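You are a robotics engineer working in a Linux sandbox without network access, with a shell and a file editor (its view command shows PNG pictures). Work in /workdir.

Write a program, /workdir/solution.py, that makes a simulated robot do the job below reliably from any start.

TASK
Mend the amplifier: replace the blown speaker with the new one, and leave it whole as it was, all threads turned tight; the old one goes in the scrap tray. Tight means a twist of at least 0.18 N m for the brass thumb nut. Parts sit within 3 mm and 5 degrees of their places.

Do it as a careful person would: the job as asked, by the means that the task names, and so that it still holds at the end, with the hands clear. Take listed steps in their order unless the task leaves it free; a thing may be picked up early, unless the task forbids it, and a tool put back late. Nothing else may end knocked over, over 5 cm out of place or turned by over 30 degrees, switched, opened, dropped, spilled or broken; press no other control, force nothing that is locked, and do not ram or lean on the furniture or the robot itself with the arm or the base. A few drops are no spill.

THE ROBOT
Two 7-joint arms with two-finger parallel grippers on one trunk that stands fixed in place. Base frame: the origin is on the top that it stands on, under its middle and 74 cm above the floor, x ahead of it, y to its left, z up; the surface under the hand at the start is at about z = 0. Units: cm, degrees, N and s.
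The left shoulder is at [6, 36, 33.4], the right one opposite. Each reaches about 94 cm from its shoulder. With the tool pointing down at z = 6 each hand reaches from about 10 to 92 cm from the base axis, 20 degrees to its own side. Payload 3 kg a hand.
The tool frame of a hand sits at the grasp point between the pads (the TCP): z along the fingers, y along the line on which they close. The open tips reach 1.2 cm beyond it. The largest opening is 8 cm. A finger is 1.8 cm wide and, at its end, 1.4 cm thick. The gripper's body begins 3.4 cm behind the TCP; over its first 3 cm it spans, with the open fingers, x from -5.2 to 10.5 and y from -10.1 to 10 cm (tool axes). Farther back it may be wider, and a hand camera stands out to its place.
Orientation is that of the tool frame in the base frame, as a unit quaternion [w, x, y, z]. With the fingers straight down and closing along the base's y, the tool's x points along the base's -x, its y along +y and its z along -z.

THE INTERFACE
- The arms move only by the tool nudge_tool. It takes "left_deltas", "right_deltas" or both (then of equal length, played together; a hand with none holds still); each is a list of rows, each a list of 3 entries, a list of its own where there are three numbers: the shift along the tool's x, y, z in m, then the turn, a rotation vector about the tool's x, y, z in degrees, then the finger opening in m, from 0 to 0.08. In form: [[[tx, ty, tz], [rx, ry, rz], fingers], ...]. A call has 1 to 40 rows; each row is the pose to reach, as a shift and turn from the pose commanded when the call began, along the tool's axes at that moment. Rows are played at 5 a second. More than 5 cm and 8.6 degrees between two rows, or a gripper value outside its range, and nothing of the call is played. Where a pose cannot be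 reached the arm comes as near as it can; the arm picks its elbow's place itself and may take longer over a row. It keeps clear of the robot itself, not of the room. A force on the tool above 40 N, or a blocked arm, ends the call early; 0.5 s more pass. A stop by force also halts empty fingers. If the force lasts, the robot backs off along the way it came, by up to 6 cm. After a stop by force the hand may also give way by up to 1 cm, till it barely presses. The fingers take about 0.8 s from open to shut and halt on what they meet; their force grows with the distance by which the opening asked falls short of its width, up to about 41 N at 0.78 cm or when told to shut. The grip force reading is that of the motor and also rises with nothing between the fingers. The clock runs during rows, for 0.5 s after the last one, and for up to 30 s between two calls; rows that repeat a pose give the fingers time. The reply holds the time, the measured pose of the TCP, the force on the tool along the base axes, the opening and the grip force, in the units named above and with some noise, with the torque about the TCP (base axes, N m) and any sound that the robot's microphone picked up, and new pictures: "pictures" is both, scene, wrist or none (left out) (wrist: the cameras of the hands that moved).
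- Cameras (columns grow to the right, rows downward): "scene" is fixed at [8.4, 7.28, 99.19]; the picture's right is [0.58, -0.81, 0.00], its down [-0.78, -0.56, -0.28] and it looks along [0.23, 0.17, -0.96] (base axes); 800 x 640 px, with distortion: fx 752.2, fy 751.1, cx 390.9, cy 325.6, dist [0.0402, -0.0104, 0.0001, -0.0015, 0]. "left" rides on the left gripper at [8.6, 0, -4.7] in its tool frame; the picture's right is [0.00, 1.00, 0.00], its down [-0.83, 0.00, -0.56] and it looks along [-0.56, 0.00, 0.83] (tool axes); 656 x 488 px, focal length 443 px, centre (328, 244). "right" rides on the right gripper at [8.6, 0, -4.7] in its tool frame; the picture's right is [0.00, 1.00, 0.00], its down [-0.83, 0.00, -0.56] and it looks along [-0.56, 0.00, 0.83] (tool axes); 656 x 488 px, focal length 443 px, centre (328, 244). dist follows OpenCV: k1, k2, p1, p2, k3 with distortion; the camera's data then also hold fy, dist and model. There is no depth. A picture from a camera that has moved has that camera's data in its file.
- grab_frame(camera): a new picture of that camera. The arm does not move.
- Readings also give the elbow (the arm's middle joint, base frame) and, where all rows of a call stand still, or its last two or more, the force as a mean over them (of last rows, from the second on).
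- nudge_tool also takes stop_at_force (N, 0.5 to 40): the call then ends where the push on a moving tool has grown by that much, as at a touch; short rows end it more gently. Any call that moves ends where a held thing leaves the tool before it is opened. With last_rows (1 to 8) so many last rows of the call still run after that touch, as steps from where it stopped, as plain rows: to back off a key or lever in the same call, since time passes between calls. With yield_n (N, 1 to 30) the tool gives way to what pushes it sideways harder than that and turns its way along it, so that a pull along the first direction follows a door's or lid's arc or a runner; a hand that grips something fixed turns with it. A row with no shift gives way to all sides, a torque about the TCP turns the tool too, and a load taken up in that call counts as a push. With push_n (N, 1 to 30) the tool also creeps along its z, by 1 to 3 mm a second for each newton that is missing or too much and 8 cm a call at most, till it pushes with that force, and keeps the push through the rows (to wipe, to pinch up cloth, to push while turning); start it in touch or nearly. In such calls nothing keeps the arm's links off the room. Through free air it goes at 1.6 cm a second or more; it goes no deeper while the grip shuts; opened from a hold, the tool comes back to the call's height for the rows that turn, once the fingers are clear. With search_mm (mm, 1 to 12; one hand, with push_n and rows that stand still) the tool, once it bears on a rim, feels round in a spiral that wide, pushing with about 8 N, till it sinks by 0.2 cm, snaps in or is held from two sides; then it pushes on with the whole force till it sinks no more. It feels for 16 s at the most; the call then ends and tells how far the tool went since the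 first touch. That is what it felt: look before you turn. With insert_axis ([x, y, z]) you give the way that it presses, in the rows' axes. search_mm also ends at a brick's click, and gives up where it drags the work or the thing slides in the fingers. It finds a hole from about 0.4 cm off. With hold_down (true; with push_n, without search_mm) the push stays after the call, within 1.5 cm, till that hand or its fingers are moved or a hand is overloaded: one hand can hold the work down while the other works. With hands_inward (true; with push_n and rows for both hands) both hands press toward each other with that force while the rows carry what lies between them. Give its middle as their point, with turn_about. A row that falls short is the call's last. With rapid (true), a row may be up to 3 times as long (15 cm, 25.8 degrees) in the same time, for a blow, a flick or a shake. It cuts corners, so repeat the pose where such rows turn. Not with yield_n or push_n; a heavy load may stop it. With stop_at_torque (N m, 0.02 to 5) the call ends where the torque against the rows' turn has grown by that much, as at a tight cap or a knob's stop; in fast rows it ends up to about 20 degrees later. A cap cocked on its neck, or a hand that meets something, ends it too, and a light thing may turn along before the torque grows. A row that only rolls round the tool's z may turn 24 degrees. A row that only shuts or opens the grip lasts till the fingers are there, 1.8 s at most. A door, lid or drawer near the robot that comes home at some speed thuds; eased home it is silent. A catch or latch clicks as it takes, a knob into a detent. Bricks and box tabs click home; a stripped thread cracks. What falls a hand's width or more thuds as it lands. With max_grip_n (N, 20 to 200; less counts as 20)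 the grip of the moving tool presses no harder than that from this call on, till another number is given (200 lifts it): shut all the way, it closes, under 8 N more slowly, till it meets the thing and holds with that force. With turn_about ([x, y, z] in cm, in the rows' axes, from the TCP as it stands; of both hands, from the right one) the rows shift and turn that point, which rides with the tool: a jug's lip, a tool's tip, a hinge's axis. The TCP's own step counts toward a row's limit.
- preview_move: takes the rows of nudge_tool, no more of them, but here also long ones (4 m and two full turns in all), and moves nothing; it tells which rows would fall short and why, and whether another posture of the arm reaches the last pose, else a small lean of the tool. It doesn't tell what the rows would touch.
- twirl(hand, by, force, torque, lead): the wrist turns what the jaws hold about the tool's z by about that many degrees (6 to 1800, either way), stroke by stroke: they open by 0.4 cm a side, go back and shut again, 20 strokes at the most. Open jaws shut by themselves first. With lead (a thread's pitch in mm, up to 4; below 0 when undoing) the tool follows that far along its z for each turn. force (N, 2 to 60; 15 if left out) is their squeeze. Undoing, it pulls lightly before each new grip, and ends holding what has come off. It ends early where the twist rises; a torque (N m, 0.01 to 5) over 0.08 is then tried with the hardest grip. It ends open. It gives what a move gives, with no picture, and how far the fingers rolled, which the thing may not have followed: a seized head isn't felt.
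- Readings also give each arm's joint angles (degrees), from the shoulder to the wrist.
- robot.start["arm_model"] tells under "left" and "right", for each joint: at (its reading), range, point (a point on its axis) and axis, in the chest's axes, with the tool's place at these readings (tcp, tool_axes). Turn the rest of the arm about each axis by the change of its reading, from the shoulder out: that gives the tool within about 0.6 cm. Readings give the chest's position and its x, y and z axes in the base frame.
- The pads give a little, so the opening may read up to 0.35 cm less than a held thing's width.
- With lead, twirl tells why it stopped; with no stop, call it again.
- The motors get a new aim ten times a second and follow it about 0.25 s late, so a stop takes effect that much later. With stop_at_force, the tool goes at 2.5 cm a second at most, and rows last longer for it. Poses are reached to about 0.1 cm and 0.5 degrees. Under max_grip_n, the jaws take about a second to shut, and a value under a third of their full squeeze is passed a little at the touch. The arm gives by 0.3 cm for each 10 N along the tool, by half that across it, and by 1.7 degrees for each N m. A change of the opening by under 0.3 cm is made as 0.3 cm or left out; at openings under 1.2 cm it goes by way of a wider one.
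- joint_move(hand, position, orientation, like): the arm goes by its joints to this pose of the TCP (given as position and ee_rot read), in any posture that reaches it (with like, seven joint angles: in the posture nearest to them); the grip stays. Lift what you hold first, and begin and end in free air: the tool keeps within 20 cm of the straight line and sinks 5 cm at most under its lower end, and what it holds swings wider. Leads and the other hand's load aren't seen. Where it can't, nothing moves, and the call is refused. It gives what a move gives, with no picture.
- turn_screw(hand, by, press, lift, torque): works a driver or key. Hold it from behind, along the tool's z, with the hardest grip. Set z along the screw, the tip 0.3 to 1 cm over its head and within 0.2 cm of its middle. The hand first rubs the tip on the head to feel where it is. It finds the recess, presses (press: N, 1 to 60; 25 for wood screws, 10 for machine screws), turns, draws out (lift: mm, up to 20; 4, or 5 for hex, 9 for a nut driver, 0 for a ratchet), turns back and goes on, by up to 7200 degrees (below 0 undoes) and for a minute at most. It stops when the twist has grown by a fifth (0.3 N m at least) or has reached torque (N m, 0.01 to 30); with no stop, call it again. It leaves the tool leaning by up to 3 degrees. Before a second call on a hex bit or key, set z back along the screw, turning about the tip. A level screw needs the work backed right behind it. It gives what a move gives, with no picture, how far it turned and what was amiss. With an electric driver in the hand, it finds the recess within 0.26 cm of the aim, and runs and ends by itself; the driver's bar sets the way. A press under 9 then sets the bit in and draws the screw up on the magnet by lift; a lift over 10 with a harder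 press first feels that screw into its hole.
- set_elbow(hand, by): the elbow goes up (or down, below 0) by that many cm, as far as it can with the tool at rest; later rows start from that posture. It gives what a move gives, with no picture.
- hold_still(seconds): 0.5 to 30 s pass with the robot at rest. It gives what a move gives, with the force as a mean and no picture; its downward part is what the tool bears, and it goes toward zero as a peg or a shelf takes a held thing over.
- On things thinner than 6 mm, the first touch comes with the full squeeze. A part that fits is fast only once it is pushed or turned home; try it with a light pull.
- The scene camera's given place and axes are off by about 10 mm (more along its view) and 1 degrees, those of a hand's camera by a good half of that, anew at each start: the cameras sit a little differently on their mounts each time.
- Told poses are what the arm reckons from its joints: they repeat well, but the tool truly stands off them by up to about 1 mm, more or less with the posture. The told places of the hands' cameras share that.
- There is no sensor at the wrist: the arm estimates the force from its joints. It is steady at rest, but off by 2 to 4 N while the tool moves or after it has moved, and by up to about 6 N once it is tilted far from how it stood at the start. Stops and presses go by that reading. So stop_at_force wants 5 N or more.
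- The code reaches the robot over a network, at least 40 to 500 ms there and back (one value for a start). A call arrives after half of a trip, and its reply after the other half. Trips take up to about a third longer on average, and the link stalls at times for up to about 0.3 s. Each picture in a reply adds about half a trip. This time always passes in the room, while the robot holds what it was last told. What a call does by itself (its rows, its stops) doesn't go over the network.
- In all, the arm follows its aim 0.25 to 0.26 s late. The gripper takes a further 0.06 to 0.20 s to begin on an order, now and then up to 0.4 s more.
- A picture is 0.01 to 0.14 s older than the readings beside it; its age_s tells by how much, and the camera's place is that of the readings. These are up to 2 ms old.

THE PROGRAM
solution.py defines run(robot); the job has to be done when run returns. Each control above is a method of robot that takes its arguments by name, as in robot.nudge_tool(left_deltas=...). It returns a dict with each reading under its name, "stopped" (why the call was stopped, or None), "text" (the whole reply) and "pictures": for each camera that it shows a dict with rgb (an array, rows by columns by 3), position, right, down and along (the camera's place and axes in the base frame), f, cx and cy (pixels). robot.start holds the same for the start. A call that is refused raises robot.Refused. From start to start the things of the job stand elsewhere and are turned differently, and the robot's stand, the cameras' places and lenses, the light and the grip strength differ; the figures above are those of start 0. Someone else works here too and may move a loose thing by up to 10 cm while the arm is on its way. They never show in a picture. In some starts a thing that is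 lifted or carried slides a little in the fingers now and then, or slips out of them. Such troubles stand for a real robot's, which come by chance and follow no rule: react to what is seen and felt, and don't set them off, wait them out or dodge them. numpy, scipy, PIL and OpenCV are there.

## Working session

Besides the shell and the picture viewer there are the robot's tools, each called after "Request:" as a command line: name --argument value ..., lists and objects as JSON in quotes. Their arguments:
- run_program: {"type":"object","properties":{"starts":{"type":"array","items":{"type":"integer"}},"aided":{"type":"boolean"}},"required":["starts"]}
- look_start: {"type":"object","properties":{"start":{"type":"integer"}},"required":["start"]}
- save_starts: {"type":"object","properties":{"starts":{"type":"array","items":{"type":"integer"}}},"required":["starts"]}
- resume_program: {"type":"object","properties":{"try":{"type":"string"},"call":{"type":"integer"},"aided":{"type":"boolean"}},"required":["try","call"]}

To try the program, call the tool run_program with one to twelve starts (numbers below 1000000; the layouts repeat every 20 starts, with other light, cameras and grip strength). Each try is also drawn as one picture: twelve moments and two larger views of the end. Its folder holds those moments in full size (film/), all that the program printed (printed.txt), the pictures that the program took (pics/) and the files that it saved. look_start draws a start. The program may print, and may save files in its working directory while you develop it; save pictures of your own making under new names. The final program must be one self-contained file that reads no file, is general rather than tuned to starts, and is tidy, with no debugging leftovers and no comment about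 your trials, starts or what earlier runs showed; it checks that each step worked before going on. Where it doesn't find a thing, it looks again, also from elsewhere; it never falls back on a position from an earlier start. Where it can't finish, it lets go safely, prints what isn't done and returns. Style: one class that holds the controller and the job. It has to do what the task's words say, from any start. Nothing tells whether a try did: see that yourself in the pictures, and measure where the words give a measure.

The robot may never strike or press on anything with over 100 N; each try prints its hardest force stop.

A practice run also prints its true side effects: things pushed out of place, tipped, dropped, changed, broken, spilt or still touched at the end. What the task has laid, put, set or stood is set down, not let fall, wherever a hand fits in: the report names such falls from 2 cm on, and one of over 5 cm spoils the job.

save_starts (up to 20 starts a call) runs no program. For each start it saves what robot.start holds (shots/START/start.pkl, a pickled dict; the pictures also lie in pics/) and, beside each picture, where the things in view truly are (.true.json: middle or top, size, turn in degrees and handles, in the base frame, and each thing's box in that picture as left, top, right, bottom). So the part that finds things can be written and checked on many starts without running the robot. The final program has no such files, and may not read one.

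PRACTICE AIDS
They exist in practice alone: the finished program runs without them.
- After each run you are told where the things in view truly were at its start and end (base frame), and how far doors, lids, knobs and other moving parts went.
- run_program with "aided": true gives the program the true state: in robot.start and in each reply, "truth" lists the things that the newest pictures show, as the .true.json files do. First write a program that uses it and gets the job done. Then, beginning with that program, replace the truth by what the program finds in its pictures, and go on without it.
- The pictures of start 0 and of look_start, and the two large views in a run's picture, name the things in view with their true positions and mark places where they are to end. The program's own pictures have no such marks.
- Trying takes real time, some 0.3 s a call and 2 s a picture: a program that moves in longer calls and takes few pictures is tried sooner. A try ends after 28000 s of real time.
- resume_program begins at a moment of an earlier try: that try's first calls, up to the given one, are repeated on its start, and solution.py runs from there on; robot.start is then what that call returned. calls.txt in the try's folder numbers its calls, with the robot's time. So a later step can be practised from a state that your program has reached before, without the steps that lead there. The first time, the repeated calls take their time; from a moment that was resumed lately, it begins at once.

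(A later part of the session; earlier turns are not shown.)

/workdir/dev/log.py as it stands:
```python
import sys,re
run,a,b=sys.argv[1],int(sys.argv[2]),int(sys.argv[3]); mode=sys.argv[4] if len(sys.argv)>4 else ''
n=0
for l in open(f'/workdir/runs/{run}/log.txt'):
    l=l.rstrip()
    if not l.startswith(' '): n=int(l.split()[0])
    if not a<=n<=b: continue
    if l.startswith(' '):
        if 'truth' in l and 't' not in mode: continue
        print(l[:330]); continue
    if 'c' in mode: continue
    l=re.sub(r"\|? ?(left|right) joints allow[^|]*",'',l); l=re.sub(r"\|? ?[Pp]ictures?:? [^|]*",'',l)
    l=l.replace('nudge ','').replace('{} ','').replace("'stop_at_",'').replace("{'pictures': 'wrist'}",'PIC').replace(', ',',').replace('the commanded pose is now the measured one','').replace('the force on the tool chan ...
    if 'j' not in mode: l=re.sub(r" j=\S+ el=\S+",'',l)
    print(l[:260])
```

View /workdir/out/a.jpg

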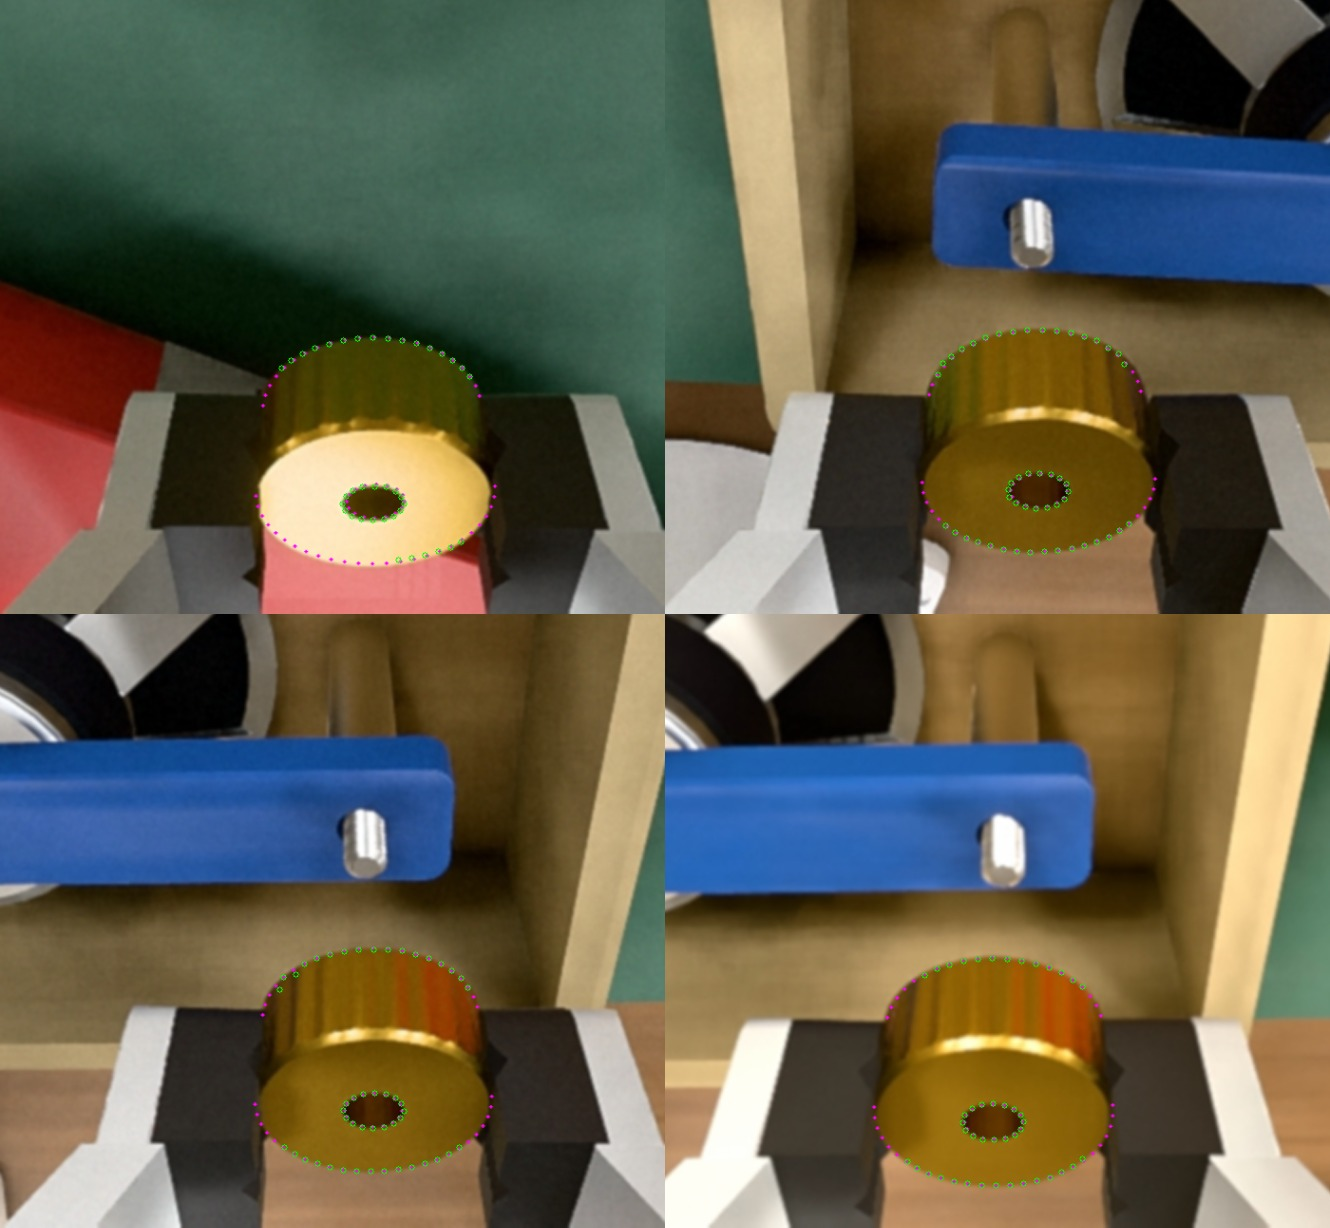

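```bash
cd /workdir && grep -il "crack" runs/*/printed.txt runs/*/log.txt; grep -l twirl runs/*/solution.py; for r in 002_start0 003_start0 004_start0 005_start1 006_start1; do echo == $r; grep -i "twirl\|twist\|rolled" runs/$r/printed.txt | cut -c1-420 | head -8; done; python dev/log.py 014_start0 386 415 | cut -c1-200 | sed 's/| stops so far: 3,the hardest at 40 N//;s/stops so far: 3,the hardest at 40 N//' | grep torque
```

```text
runs/003_start0/solution.py
== 002_start0
== 003_start0
   | fingers rolled: -359.0 | strokes: 4
   | fingers rolled: -360.0 | strokes: 5
   | fingers rolled: -360.0 | strokes: 4
   | fingers rolled: -360.0 | strokes: 4
   | fingers rolled: -360.0 | strokes: 4
   | fingers rolled: -360.0 | strokes: 4
   | fingers rolled: -360.0 | strokes: 4
   | fingers rolled: -170.0 | strokes: 2 | stopped: it has come off its thread and is still held
== 004_start0
== 005_start1
== 006_start1
388 t=801.4 r n=32 {torque': 0.3} p=[29.95,11.93,9.49] F=[0.2,0.0,2.2] M=[0.03,0.05,-0.33] gap=2.34 g=36.3  | stopped in row 12 (right hand): the torque grew by the 
391 t=806.5 r n=14 {torque': 0.35} p=[29.95,11.88,9.53] F=[-1.0,-0.4,2.2] M=[-0.04,-0.14,0.0] gap=2.43 g=36.5  | stopped in row 3 (right hand): the torque grew by th
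394 t=811.4 r n=32 {torque': 0.3} p=[29.91,11.94,9.46] F=[1.4,0.9,2.6] M=[-0.13,0.19,-0.14] gap=2.49 g=39.8  | stopped in row 4 (right hand): the torque grew by the 
397 t=815.9 r n=14 {torque': 0.35} p=[30.0,11.88,9.52] F=[0.9,-2.5,3.4] M=[-0.01,0.44,-0.1] gap=2.49 g=40.2  | stopped in row 3 (right hand): the torque grew by the 
400 t=822.9 r n=32 {torque': 0.3} p=[29.95,11.97,9.42] F=[-0.4,0.0,3.5] M=[-0.26,0.14,-0.23] gap=2.34 g=36.3  | stopped in row 13 (right hand): the torque grew by th
403 t=827.8 r n=14 {torque': 0.35} p=[30.0,11.94,9.42] F=[3.0,-1.5,2.6] M=[0.01,0.51,-0.07] gap=2.46 g=36.8  | stopped in row 3 (right hand): the torque grew by the 
406 t=835.1 r n=32 {torque': 0.3} p=[29.96,11.89,9.44] F=[1.1,-0.3,1.9] M=[0.09,0.13,-0.21] gap=2.34 g=33.6  | stopped in row 13 (right hand): the torque grew by the
409 t=839.8 r n=14 {torque': 0.35} p=[29.97,11.87,9.45] F=[0.1,-2.4,2.6] M=[-0.13,0.02,0.18] gap=2.43 g=36.4  | stopped in row 3 (right hand): the torque grew by the
412 t=844.5 r n=32 {torque': 0.3} p=[29.93,11.87,9.44] F=[2.4,-0.2,1.5] M=[0.03,0.49,-0.29] gap=2.49 g=40.3  | stopped in row 3 (right hand): the torque grew by the 
415 t=849.2 r n=14 {torque': 0.35} p=[29.97,11.89,9.42] F=[0.5,-0.5,2.9] M=[-0.18,0.08,-0.02] gap=2.46 g=38.7  | stopped in row 3 (right hand): the torque grew by th
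```

```bash
cd /workdir && for r in 008 009 010 011 012 013; do echo == $r; wc -l runs/${r}_start2/printed.txt; done; grep -n -i "tight\|release\|undo" runs/0{03,04,05,06,08,09,10,11,12,13}_start*/printed.txt | head -30 | cut -c1-200; tail -60 runs/006_start1/printed.txt | cut -c1-170
```

```text
== 008
12 runs/008_start2/printed.txt
== 009
12 runs/009_start2/printed.txt
== 010
32 runs/010_start2/printed.txt
== 011
25 runs/011_start2/printed.txt
== 012
25 runs/012_start2/printed.txt
== 013
31 runs/013_start2/printed.txt
runs/005_start1/printed.txt:37:tighten t 94.2 p [29.97, 25.77, 9.9] yaw 217.5 F [-0.8, 1.1, 1.1] M [-0.17, -0.04, 0.03] gap 2.35 g 35.1 j [26, 52, 50, 98, -48, 54, -122] stop stopped in row 4 (right h
runs/006_start1/printed.txt:1:tighten t 115.8 p [30.0, 25.79, 9.8] yaw -20.6 F [-1.0, 1.7, 0.2] M [-0.09, -0.14, 0.13] gap 2.35 g 35.2 j [61, 38, 9, 101, -8, 42, 94] stop 
runs/006_start1/printed.txt:4:tighten t 125.4 p [30.01, 25.81, 9.79] yaw -20.1 F [-0.9, 2.4, 0.2] M [-0.22, -0.18, -0.16] gap 2.35 g 35.9 j [60, 38, 10, 101, -9, 42, 94] stop 
runs/006_start1/printed.txt:7:tighten t 133.6 p [30.05, 25.78, 9.71] yaw -20.7 F [-0.8, 1.3, 0.1] M [0.05, 0.16, -0.1] gap 2.35 g 35.3 j [61, 38, 9, 101, -8, 42, 94] stop 
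runs/006_start1/printed.txt:10:tighten t 142.0 p [30.05, 25.79, 9.62] yaw -20.6 F [-2.0, 1.9, 0.7] M [-0.24, 0.03, 0.0] gap 2.35 g 35.1 j [60, 38, 9, 101, -8, 42, 94] stop 
runs/006_start1/printed.txt:13:tighten t 151.6 p [30.01, 25.79, 9.48] yaw -20.3 F [-1.2, 1.4, -0.2] M [-0.15, -0.1, 0.04] gap 2.35 g 35.2 j [60, 38, 9, 101, -9, 42, 94] stop 
runs/006_start1/printed.txt:16:tighten t 159.7 p [30.0, 25.8, 9.56] yaw -20.8 F [-1.2, -0.2, 0.6] M [0.02, -0.11, -0.16] gap 2.35 g 35.0 j [59, 38, 11, 101, -10, 42, 96] stop 
runs/006_start1/printed.txt:19:tighten t 168.1 p [30.02, 25.8, 9.33] yaw -20.5 F [-2.7, 0.7, 0.5] M [-0.01, -0.24, -0.03] gap 2.35 g 35.2 j [59, 38, 11, 101, -10, 42, 95] stop 
runs/006_start1/printed.txt:22:tighten t 178.5 p [30.04, 25.81, 9.35] yaw 57.8 F [-1.3, 1.3, 0.6] M [-0.02, -0.06, -0.29] gap 2.37 g 36.1 j [46, 41, 25, 100, -24, 44, 25] stop stopped in row 25 (right
step t 191.9 p [30.0, 25.81, 9.41] yaw 149.6 F [-0.4, 1.9, 0.0] M [-0.27, -0.06, 0.22] gap 2.35 g 36.6 j [34, 47, 40, 99, -39, 49, -58] stop 
  truth brass thumb nut [([30.0, 25.8, 8.6], 172.0, 0), ([30.0, 12.2, 8.6], -90.0, 0)]
step t 192.9 p [29.99, 25.82, 9.41] yaw 146.8 F [0.1, 2.5, 0.2] M [-0.39, -0.03, 0.36] gap 2.35 g 35.9 j [34, 47, 40, 99, -38, 49, -56] stop 
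  truth brass thumb nut [([30.0, 25.8, 8.6], 171.0, 0), ([30.0, 12.2, 8.6], -90.0, 0)]
step t 193.9 p [29.98, 25.83, 9.41] yaw 144.1 F [-0.7, 1.3, 0.6] M [-0.27, 0.02, 0.35] gap 2.37 g 35.8 j [35, 46, 39, 99, -38, 49, -53] stop 
  truth brass thumb nut [([30.0, 25.8, 8.6], 169.0, 0), ([30.0, 12.2, 8.6], -90.0, 0)]
step t 194.8 p [29.99, 25.82, 9.41] yaw 140.8 F [-1.6, 1.5, 0.7] M [-0.3, -0.13, 0.24] gap 2.38 g 36.4 j [35, 46, 39, 99, -37, 49, -50] stop 
  truth brass thumb nut [([30.0, 25.8, 8.6], 169.0, 0), ([30.0, 12.2, 8.6], -90.0, 0)]
step t 195.8 p [29.99, 25.83, 9.41] yaw 137.8 F [0.1, 2.4, 0.3] M [-0.21, -0.12, 0.18] gap 2.43 g 36.2 j [36, 46, 38, 99, -37, 48, -48] stop 
  truth brass thumb nut [([30.0, 25.8, 8.6], 168.0, 0), ([30.0, 12.2, 8.6], -90.0, 0)]
step t 196.8 p [29.97, 25.85, 9.41] yaw 134.9 F [-0.1, 4.9, -0.3] M [-0.15, -0.1, 0.15] gap 2.46 g 36.2 j [36, 46, 38, 99, -36, 48, -45] stop 
  truth brass thumb nut [([30.0, 25.8, 8.6], 168.0, 0), ([30.0, 12.2, 8.6], -90.0, 0)]
step t 197.8 p [30.01, 25.8, 9.41] yaw 131.5 F [-0.6, 2.2, 0.6] M [-0.15, -0.14, 0.02] gap 2.5 g 35.9 j [36, 45, 37, 99, -36, 48, -42] stop 
  truth brass thumb nut [([30.0, 25.8, 8.6], 168.0, 0), ([30.0, 12.2, 8.6], -90.0, 0)]
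step t 198.7 p [30.02, 25.79, 9.41] yaw 128.6 F [0.0, 0.8, 0.7] M [-0.17, -0.04, 0.1] gap 2.51 g 36.2 j [37, 45, 37, 99, -35, 48, -39] stop 
  truth brass thumb nut [([30.0, 25.8, 8.6], 168.0, 0), ([30.0, 12.2, 8.6], -90.0, 0)]
step t 199.7 p [30.02, 25.79, 9.41] yaw 125.2 F [-0.6, 1.2, 0.6] M [-0.13, -0.15, 0.15] gap 2.53 g 36.1 j [37, 45, 36, 99, -34, 48, -36] stop 
  truth brass thumb nut [([30.0, 25.8, 8.6], 168.0, 0), ([30.0, 12.2, 8.6], -90.0, 0)]
step t 200.7 p [30.01, 25.81, 9.4] yaw 122.4 F [-1.1, 2.5, 0.7] M [-0.34, -0.11, 0.13] gap 2.53 g 36.1 j [38, 45, 36, 99, -34, 47, -34] stop 
  truth brass thumb nut [([30.0, 25.8, 8.6], 168.0, 0), ([30.0, 12.2, 8.6], -90.0, 0)]
step t 201.6 p [30.01, 25.8, 9.4] yaw 119.1 F [-1.3, 2.2, 0.5] M [-0.08, -0.29, 0.0] gap 2.51 g 35.8 j [38, 44, 35, 99, -33, 47, -31] stop 
  truth brass thumb nut [([30.0, 25.8, 8.6], 168.0, 0), ([30.0, 12.2, 8.6], -90.0, 0)]
step t 202.6 p [30.01, 25.8, 9.4] yaw 116.1 F [0.8, 2.5, 0.4] M [-0.33, 0.14, 0.06] gap 2.5 g 36.7 j [38, 44, 34, 99, -33, 47, -28] stop 
  truth brass thumb nut [([30.0, 25.8, 8.6], 168.0, 0), ([30.0, 12.2, 8.6], -90.0, 0)]
step t 203.6 p [30.01, 25.8, 9.4] yaw 113.3 F [-1.1, 1.4, 0.4] M [-0.22, -0.15, 0.08] gap 2.48 g 36.2 j [39, 44, 34, 99, -32, 47, -25] stop 
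  truth brass thumb nut [([30.0, 25.8, 8.6], 168.0, 0), ([30.0, 12.2, 8.6], -90.0, 0)]
step t 204.5 p [30.01, 25.8, 9.4] yaw 110.2 F [-1.2, 2.5, 0.6] M [-0.15, -0.2, -0.08] gap 2.45 g 35.4 j [39, 44, 33, 99, -32, 47, -23] stop 
  truth brass thumb nut [([30.0, 25.8, 8.6], 168.0, 0), ([30.0, 12.2, 8.6], -90.0, 0)]
step t 205.5 p [30.01, 25.81, 9.4] yaw 106.8 F [-0.4, 1.6, 0.7] M [-0.1, -0.04, -0.17] gap 2.42 g 36.1 j [40, 44, 33, 99, -31, 46, -20] stop 
  truth brass thumb nut [([30.0, 25.8, 8.6], 168.0, 0), ([30.0, 12.2, 8.6], -90.0, 0)]
step t 206.5 p [30.01, 25.81, 9.4] yaw 103.8 F [-0.3, 1.8, 0.0] M [-0.26, -0.03, -0.23] gap 2.37 g 36.3 j [40, 44, 32, 99, -31, 46, -17] stop 
  truth brass thumb nut [([30.0, 25.8, 8.6], 168.0, 0), ([30.0, 12.2, 8.6], -90.0, 0)]
step t 207.5 p [30.01, 25.81, 9.39] yaw 101.3 F [-0.2, 0.3, 0.1] M [-0.01, 0.04, 0.09] gap 2.35 g 36.0 j [40, 43, 32, 99, -30, 46, -14] stop 
  truth brass thumb nut [([30.0, 25.8, 8.6], 168.0, 0), ([30.0, 12.2, 8.6], -90.0, 0)]
step t 208.4 p [30.01, 25.81, 9.39] yaw 99.0 F [-1.7, 0.4, 0.3] M [-0.08, -0.08, 0.38] gap 2.35 g 36.4 j [41, 43, 31, 99, -30, 46, -12] stop 
  truth brass thumb nut [([30.0, 25.8, 8.6], 168.0, 0), ([30.0, 12.2, 8.6], -90.0, 0)]
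step t 209.4 p [30.01, 25.82, 9.39] yaw 95.9 F [-0.2, 2.1, 0.3] M [-0.2, 0.02, 0.5] gap 2.38 g 36.0 j [40, 43, 32, 99, -30, 46, -9] stop 
  truth brass thumb nut [([30.0, 25.8, 8.6], 168.0, 0), ([30.0, 12.2, 8.6], -90.0, 0)]
step t 210.4 p [30.01, 25.81, 9.39] yaw 92.8 F [-0.5, 1.6, 1.3] M [-0.13, 0.06, 0.39] gap 2.42 g 36.3 j [41, 43, 32, 99, -30, 46, -6] stop 
  truth brass thumb nut [([30.0, 25.8, 8.6], 167.0, 0), ([30.0, 12.2, 8.6], -90.0, 0)]
step t 211.3 p [30.01, 25.81, 9.39] yaw 89.8 F [-1.2, 1.0, 0.5] M [-0.1, 0.01, 0.36] gap 2.46 g 36.0 j [41, 43, 31, 99, -29, 46, -4] stop 
  truth brass thumb nut [([30.0, 25.8, 8.6], 167.0, 0), ([30.0, 12.2, 8.6], -90.0, 0)]
step t 212.3 p [30.01, 25.83, 9.39] yaw 86.6 F [1.0, 1.2, 0.7] M [-0.02, 0.15, 0.35] gap 2.48 g 35.7 j [42, 43, 30, 99, -29, 46, -1] stop 
  truth brass thumb nut [([30.0, 25.8, 8.6], 167.0, 0), ([30.0, 12.2, 8.6], -90.0, 0)]
step t 213.3 p [30.01, 25.82, 9.39] yaw 83.4 F [-0.8, 1.0, 1.8] M [-0.06, 0.13, 0.32] gap 2.5 g 35.9 j [42, 43, 30, 100, -28, 46, 2] stop 
  truth brass thumb nut [([30.0, 25.8, 8.6], 167.0, 0), ([30.0, 12.2, 8.6], -90.0, 0)]
step t 214.3 p [30.01, 25.81, 9.39] yaw 80.7 F [-1.2, 1.3, 1.7] M [-0.1, -0.14, 0.36] gap 2.51 g 35.5 j [43, 42, 29, 100, -28, 46, 5] stop 
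  truth brass thumb nut [([30.0, 25.8, 8.6], 167.0, 0), ([30.0, 12.2, 8.6], -90.0, 0)]
step t 215.3 p [30.01, 25.83, 9.39] yaw 77.2 F [0.6, 0.8, 0.5] M [-0.07, -0.17, 0.3] gap 2.53 g 36.0 j [43, 42, 29, 100, -27, 45, 8] stop 
  truth brass thumb nut [([30.0, 25.8, 8.6], 167.0, 0), ([30.0, 12.2, 8.6], -90.0, 0)]
step t 216.2 p [30.01, 25.84, 9.39] yaw 74.5 F [-0.5, 1.1, 1.4] M [-0.11, -0.21, 0.28] gap 2.51 g 35.6 j [44, 42, 28, 100, -26, 45, 10] stop 
  truth brass thumb nut [([30.0, 25.8, 8.6], 167.0, 0), ([30.0, 12.2, 8.6], -90.0, 0)]
step t 217.2 p [30.01, 25.83, 9.39] yaw 71.2 F [-1.3, 0.7, 1.1] M [-0.04, -0.05, 0.15] gap 2.51 g 35.8 j [44, 42, 28, 100, -26, 45, 13] stop 
  truth brass thumb nut [([30.0, 25.8, 8.6], 167.0, 0), ([30.0, 12.2, 8.6], -90.0, 0)]
step t 218.2 p [30.02, 25.83, 9.38] yaw 68.2 F [-1.4, 1.7, 1.1] M [-0.21, -0.13, 0.08] gap 2.5 g 36.0 j [44, 42, 27, 100, -25, 45, 16] stop 
  truth brass thumb nut [([30.0, 25.8, 8.6], 167.0, 0), ([30.0, 12.2, 8.6], -90.0, 0)]
step t 219.2 p [30.02, 25.84, 9.38] yaw 64.9 F [0.2, 1.8, 0.9] M [-0.31, -0.11, -0.02] gap 2.46 g 36.2 j [45, 42, 26, 100, -25, 45, 19] stop 
  truth brass thumb nut [([30.0, 25.8, 8.6], 167.0, 0), ([30.0, 12.2, 8.6], -90.0, 0)]
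step t 220.2 p [30.02, 25.84, 9.38] yaw 62.0 F [-1.5, 2.2, 1.1] M [-0.34, -0.28, -0.1] gap 2.43 g 35.9 j [46, 41, 26, 100, -24, 45, 21] stop 
  truth brass thumb nut [([30.0, 25.8, 8.6], 167.0, 0), ([30.0, 12.2, 8.6], -90.0, 0)]
```

```bash
cd /workdir && grep -n "STEP" runs/014_start3/log.txt | head -12; python dev/log.py 014_start3 168 208 j | grep -v "#" | sed 's/F=.*gap/gap/' | cut -c1-150;  python dev/log.py 014_start3 1 24 j | grep -v "#" | sed 's/F=.*gap/gap/' | cut -c1-150
```

```text
1:   # STEP survey 0
49:   # STEP plan_places 21
50:   # STEP take_off_nut 21
114:   # STEP take_off_nut 76
175:   # STEP take_off_nut 129
189:   # STEP take_off_bar 138
213:   # STEP scrap_old 155
242:   # STEP fit_new 174
309:   # STEP fit_bar 208
337:   # STEP fit_nut 226
377:   # STEP fit_nut 260
418:   # STEP tighten_nut 295
168 t=359.4 r n=1 PIC p=[36.99,-3.22,9.67] gap=5.4 g=45.4 j=[-39,68,81,139,-82,68,5] el=[34,-48,44]
169 t=361.2 r n=2 p=[37.0,-3.15,6.9] gap=5.4 g=44.9 j=[-37,68,76,138,-85,65,6] el=[35,-48,43]
170 t=363.2 r n=5 {force': 7} p=[37.09,-3.12,5.77] gap=5.4 g=45.4 j=[-36,69,75,138,-86,65,7] el=[35,-47,42]| stopped in row 5 (right hand): the force 
171 t=364.5 r n=2 {force': 7} p=[37.08,-3.13,5.77] gap=5.4 g=44.7 j=[-36,69,75,138,-86,65,7] el=[35,-47,43]| stopped in row 2 (right hand): the force 
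172 t=365.7 r n=1 p=[37.08,-3.12,5.78] gap=6.5 g=0.1 j=[-36,69,75,138,-86,65,7] el=[35,-47,43]
173 t=367.4 r n=5 p=[37.05,-3.22,11.72] gap=6.5 g=0.0 j=[-40,66,84,140,-78,68,5] el=[34,-49,45]
174 t=368.4 r n=1 PIC p=[37.05,-3.19,11.72] gap=6.5 g=0.1 j=[-40,66,84,140,-78,68,5] el=[34,-49,45]
175 t=371.2 r n=9 p=[36.97,-3.29,38.07] gap=6.5 g=0.0 j=[-47,62,118,127,-51,93,-3] el=[29,-50,52]
176 t=374.4 r n=12 p=[33.97,-22.98,37.92] gap=6.5 g=0.0 j=[-93,70,137,149,-40,93,66] el=[10,-64,50]
177 t=378.5 l n=16 p=[35.72,21.28,44.44] gap=8.0 g=0.0 j=[-22,-30,26,128,30,110,32] el=[-1,29,64]
178 t=379.5 l n=1 PIC p=[35.73,21.32,44.44] gap=8.0 g=0.0 j=[-22,-30,26,128,30,109,32] el=[-1,29,65]
179 t=381.9 l n=7 p=[35.12,21.63,25.54] gap=8.0 g=0.0 j=[-22,-22,34,148,33,82,24] el=[3,30,65]
180 t=382.9 l n=1 PIC p=[35.11,21.63,25.54] gap=8.0 g=0.1 j=[-22,-22,34,148,33,81,24] el=[3,30,65]
181 t=384.4 l n=3 p=[30.91,18.88,26.11] gap=8.0 g=0.0 j=[-13,-43,39,159,39,75,30] el=[-9,27,61]
182 t=385.4 l n=1 PIC p=[30.93,18.92,26.09] gap=8.0 g=0.1 j=[-14,-43,39,159,39,75,30] el=[-9,27,61]
183 t=388.4 l n=10 p=[30.5,20.14,29.04] gap=8.0 g=0.1 j=[-1,-39,34,154,15,78,-26] el=[-9,31,62]
184 t=389.4 l n=1 PIC p=[30.51,20.15,29.03] gap=8.0 g=0.0 j=[-1,-39,34,154,15,78,-26] el=[-9,31,62]
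185 t=393.1 l n=13 p=[35.18,23.99,26.16] gap=8.0 g=0.0 j=[16,-38,7,165,6,53,-106] el=[-7,38,63]
186 t=394.0 l n=1 PIC p=[35.17,23.98,26.16] gap=8.0 g=0.1 j=[16,-38,7,165,6,53,-106] el=[-7,38,63]
187 t=397.0 l n=10 p=[37.31,16.57,26.1] gap=8.0 g=0.1 j=[35,-26,-3,156,-2,50,-170] el=[1,40,65]
188 t=398.0 l n=1 PIC p=[37.31,16.59,26.11] gap=8.0 g=0.0 j=[35,-26,-3,156,-2,50,-170] el=[1,40,65]
189 t=399.9 l n=4 p=[35.34,17.53,36.69] gap=8.0 g=0.1 j=[34,-49,0,161,-4,52,-168] el=[-9,46,60]
190 t=400.9 l n=1 PIC p=[35.35,17.52,36.67] gap=8.0 g=0.1 j=[34,-49,0,161,-4,52,-168] el=[-9,46,60]
191 t=404.3 l n=11 p=[40.73,46.75,26.49] gap=8.0 g=0.2 j=[-16,-34,3,165,-18,38,-121] el=[-4,33,64]
192 t=405.3 l n=1 PIC p=[40.73,46.74,26.5] gap=8.0 g=0.0 j=[-16,-34,3,165,-18,38,-121] el=[-4,33,64]
193 t=412.0 l n=14 p=[38.85,43.95,11.53] gap=7.39 g=0.2 j=[-25,-7,13,167,4,20,-43] el=[11,36,66]
194 t=413.0 l n=1 PIC p=[38.88,43.91,11.53] gap=7.39 g=0.0 j=[-25,-7,13,167,4,20,-43] el=[11,36,66]
195 t=414.4 l n=2 p=[38.76,43.81,7.94] gap=7.39 g=0.1 j=[-26,2,12,167,-3,11,-38] el=[15,39,65]
196 t=416.6 l n=7 {force': 8} p=[38.86,43.92,5.49] gap=7.39 g=0.1 j=[-24,8,7,166,-11,6,-33] el=[18,40,64]
197 t=418.5 l n=1 p=[38.84,43.93,5.5] gap=5.36 g=45.3 j=[-24,8,7,166,-11,6,-33] el=[18,40,64]
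198 t=420.9 l n=8 {force': 14} p=[38.85,43.9,8.31] gap=5.36 g=45.4 j=[-27,1,13,167,-2,12,-39] el=[15,38,65]
199 t=422.6 l n=3 p=[38.89,43.94,15.04] gap=5.36 g=45.2 j=[-28,-15,16,167,9,28,-47] el=[7,34,66]
200 t=425.2 l n=9 p=[29.94,19.06,15.9] gap=5.36 g=45.0 j=[-11,-40,60,171,52,45,-20] el=[-9,26,60]
201 t=426.2 l n=1 PIC p=[29.96,19.07,15.9] gap=5.36 g=45.2 j=[-11,-40,60,171,52,45,-20] el=[-9,26,60]
202 t=431.1 l n=18 {force': 10} p=[29.99,18.98,8.95] gap=5.36 g=45.3 j=[-29,-16,80,171,53,20,-21] el=[4,25,64]
203 t=432.7 l n=4 p=[29.95,18.95,8.04] gap=5.36 g=44.8 j=[-36,-12,87,171,50,16,-19] el=[6,26,64]
204 t=434.7 l n=5 {force': 11} p=[29.89,19.0,6.79] gap=5.36 g=45.5 j=[-58,-10,110,170,55,11,-24] el=[8,25,64]| stopped in row 5 (left hand): the force
205 t=435.9 l n=1 {force': 11} p=[29.88,19.0,6.79] gap=5.36 g=44.8 j=[-58,-10,109,170,54,12,-23] el=[9,25,64]| stopped in row 1 (left hand): the force
206 t=437.1 l n=1 p=[29.98,19.04,6.79] gap=6.46 g=0.1 j=[-59,-10,109,170,54,12,-23] el=[9,25,64]
207 t=438.8 l n=4 p=[29.97,18.93,12.76] gap=6.46 g=0.0 j=[-15,-30,67,171,56,35,-22] el=[-5,25,62]
208 t=439.8 l n=1 PIC p=[29.99,18.94,12.74] gap=6.46 g=0.1 j=[-15,-30,67,171,56,35,-22] el=[-5,25,62]
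1 t=0.9 l n=1 p=[42.2,52.09,37.99] gap=8.0 g=0.2 j=[-27,-29,2,140,1,69,-25] el=[-1,32,65]
2 t=3.1 l n=6 p=[34.0,68.06,38.05] gap=8.0 g=0.0 j=[-34,-24,-13,135,-6,68,-44] el=[0,34,66]
3 t=4.3 r n=2 p=[54.41,0.35,38.05] gap=8.0 g=0.1 j=[32,8,5,101,-1,71,37] el=[16,-29,64]
4 t=7.6 r n=12 p=[29.45,26.05,40.14] gap=8.0 g=0.1 j=[48,33,19,65,20,98,65] el=[20,-17,56]
5 t=8.6 r n=1 PIC p=[29.49,26.01,40.13] gap=8.0 g=0.2 j=[47,33,19,65,20,98,65] el=[20,-17,56]
6 t=15.2 r n=4 p=[36.26,18.87,44.6] gap=8.0 g=0.1 j=[40,29,18,64,21,107,60] el=[21,-20,57]
7 t=16.2 r n=1 PIC p=[36.25,18.91,44.56] gap=8.0 g=0.1 j=[40,29,18,64,21,107,60] el=[21,-20,57]
8 t=18.6 r n=7 p=[36.1,19.04,25.48] gap=8.0 g=0.0 j=[40,31,17,88,20,83,50] el=[22,-19,56]
9 t=19.6 r n=1 PIC p=[36.1,19.04,25.46] gap=8.0 g=0.1 j=[40,31,17,88,20,83,50] el=[22,-19,56]
10 t=22.5 r n=5 p=[26.08,18.72,25.11] gap=8.0 g=0.1 j=[54,11,16,117,-4,52,72] el=[12,-23,63]
11 t=24.2 r n=1 PIC p=[25.95,18.77,25.21] gap=8.0 g=0.1 j=[54,11,16,117,-4,52,72] el=[12,-23,63]
12 t=27.6 r n=12 p=[31.66,17.35,28.9] gap=8.0 g=0.1 j=[47,21,22,96,-10,82,-4] el=[16,-20,60]
13 t=28.6 r n=1 PIC p=[31.68,17.33,28.85] gap=8.0 g=0.0 j=[47,21,22,96,-9,82,-4] el=[16,-21,60]
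14 t=32.3 r n=13 p=[37.43,16.46,26.05] gap=8.0 g=0.0 j=[34,17,27,110,-9,56,-90] el=[17,-24,62]
15 t=33.2 r n=1 PIC p=[37.45,16.43,25.98] gap=8.0 g=0.0 j=[34,17,27,110,-9,56,-90] el=[17,-24,62]
16 t=36.8 r n=13 p=[32.51,19.65,26.91] gap=8.0 g=0.1 j=[28,11,38,122,-18,33,-157] el=[15,-26,63]
17 t=37.8 r n=1 PIC p=[32.51,19.66,26.92] gap=8.0 g=0.1 j=[28,11,38,122,-18,33,-157] el=[15,-26,63]
18 t=39.6 r n=4 p=[29.43,15.34,36.5] gap=8.0 g=0.0 j=[29,-13,37,138,2,19,-170] el=[3,-32,66]
19 t=40.6 r n=1 PIC p=[29.48,15.34,36.53] gap=8.0 g=0.1 j=[29,-13,37,138,2,19,-170] el=[3,-32,66]
20 t=47.9 r n=30 p=[36.52,18.91,42.07] gap=8.0 g=0.0 j=[-96,-37,128,66,51,116,44] el=[15,-14,56]
21 t=48.9 r n=1 PIC p=[36.52,18.93,42.09] gap=8.0 g=0.1 j=[-96,-37,128,65,51,116,44] el=[15,-14,56]
22 t=59.3 r n=10 p=[30.08,12.13,14.51] gap=3.63 g=0.1 j=[-55,-32,118,127,42,45,62] el=[0,-15,58]
23 t=60.3 r n=1 PIC p=[30.03,12.21,14.48] gap=3.63 g=0.0 j=[-55,-32,118,127,42,45,62] el=[0,-15,58]
24 t=63.6 r n=12 {force': 8} p=[30.04,12.15,9.7] gap=3.63 g=0.1 j=[-60,-37,125,126,48,41,58] el=[1,-13,56]
```

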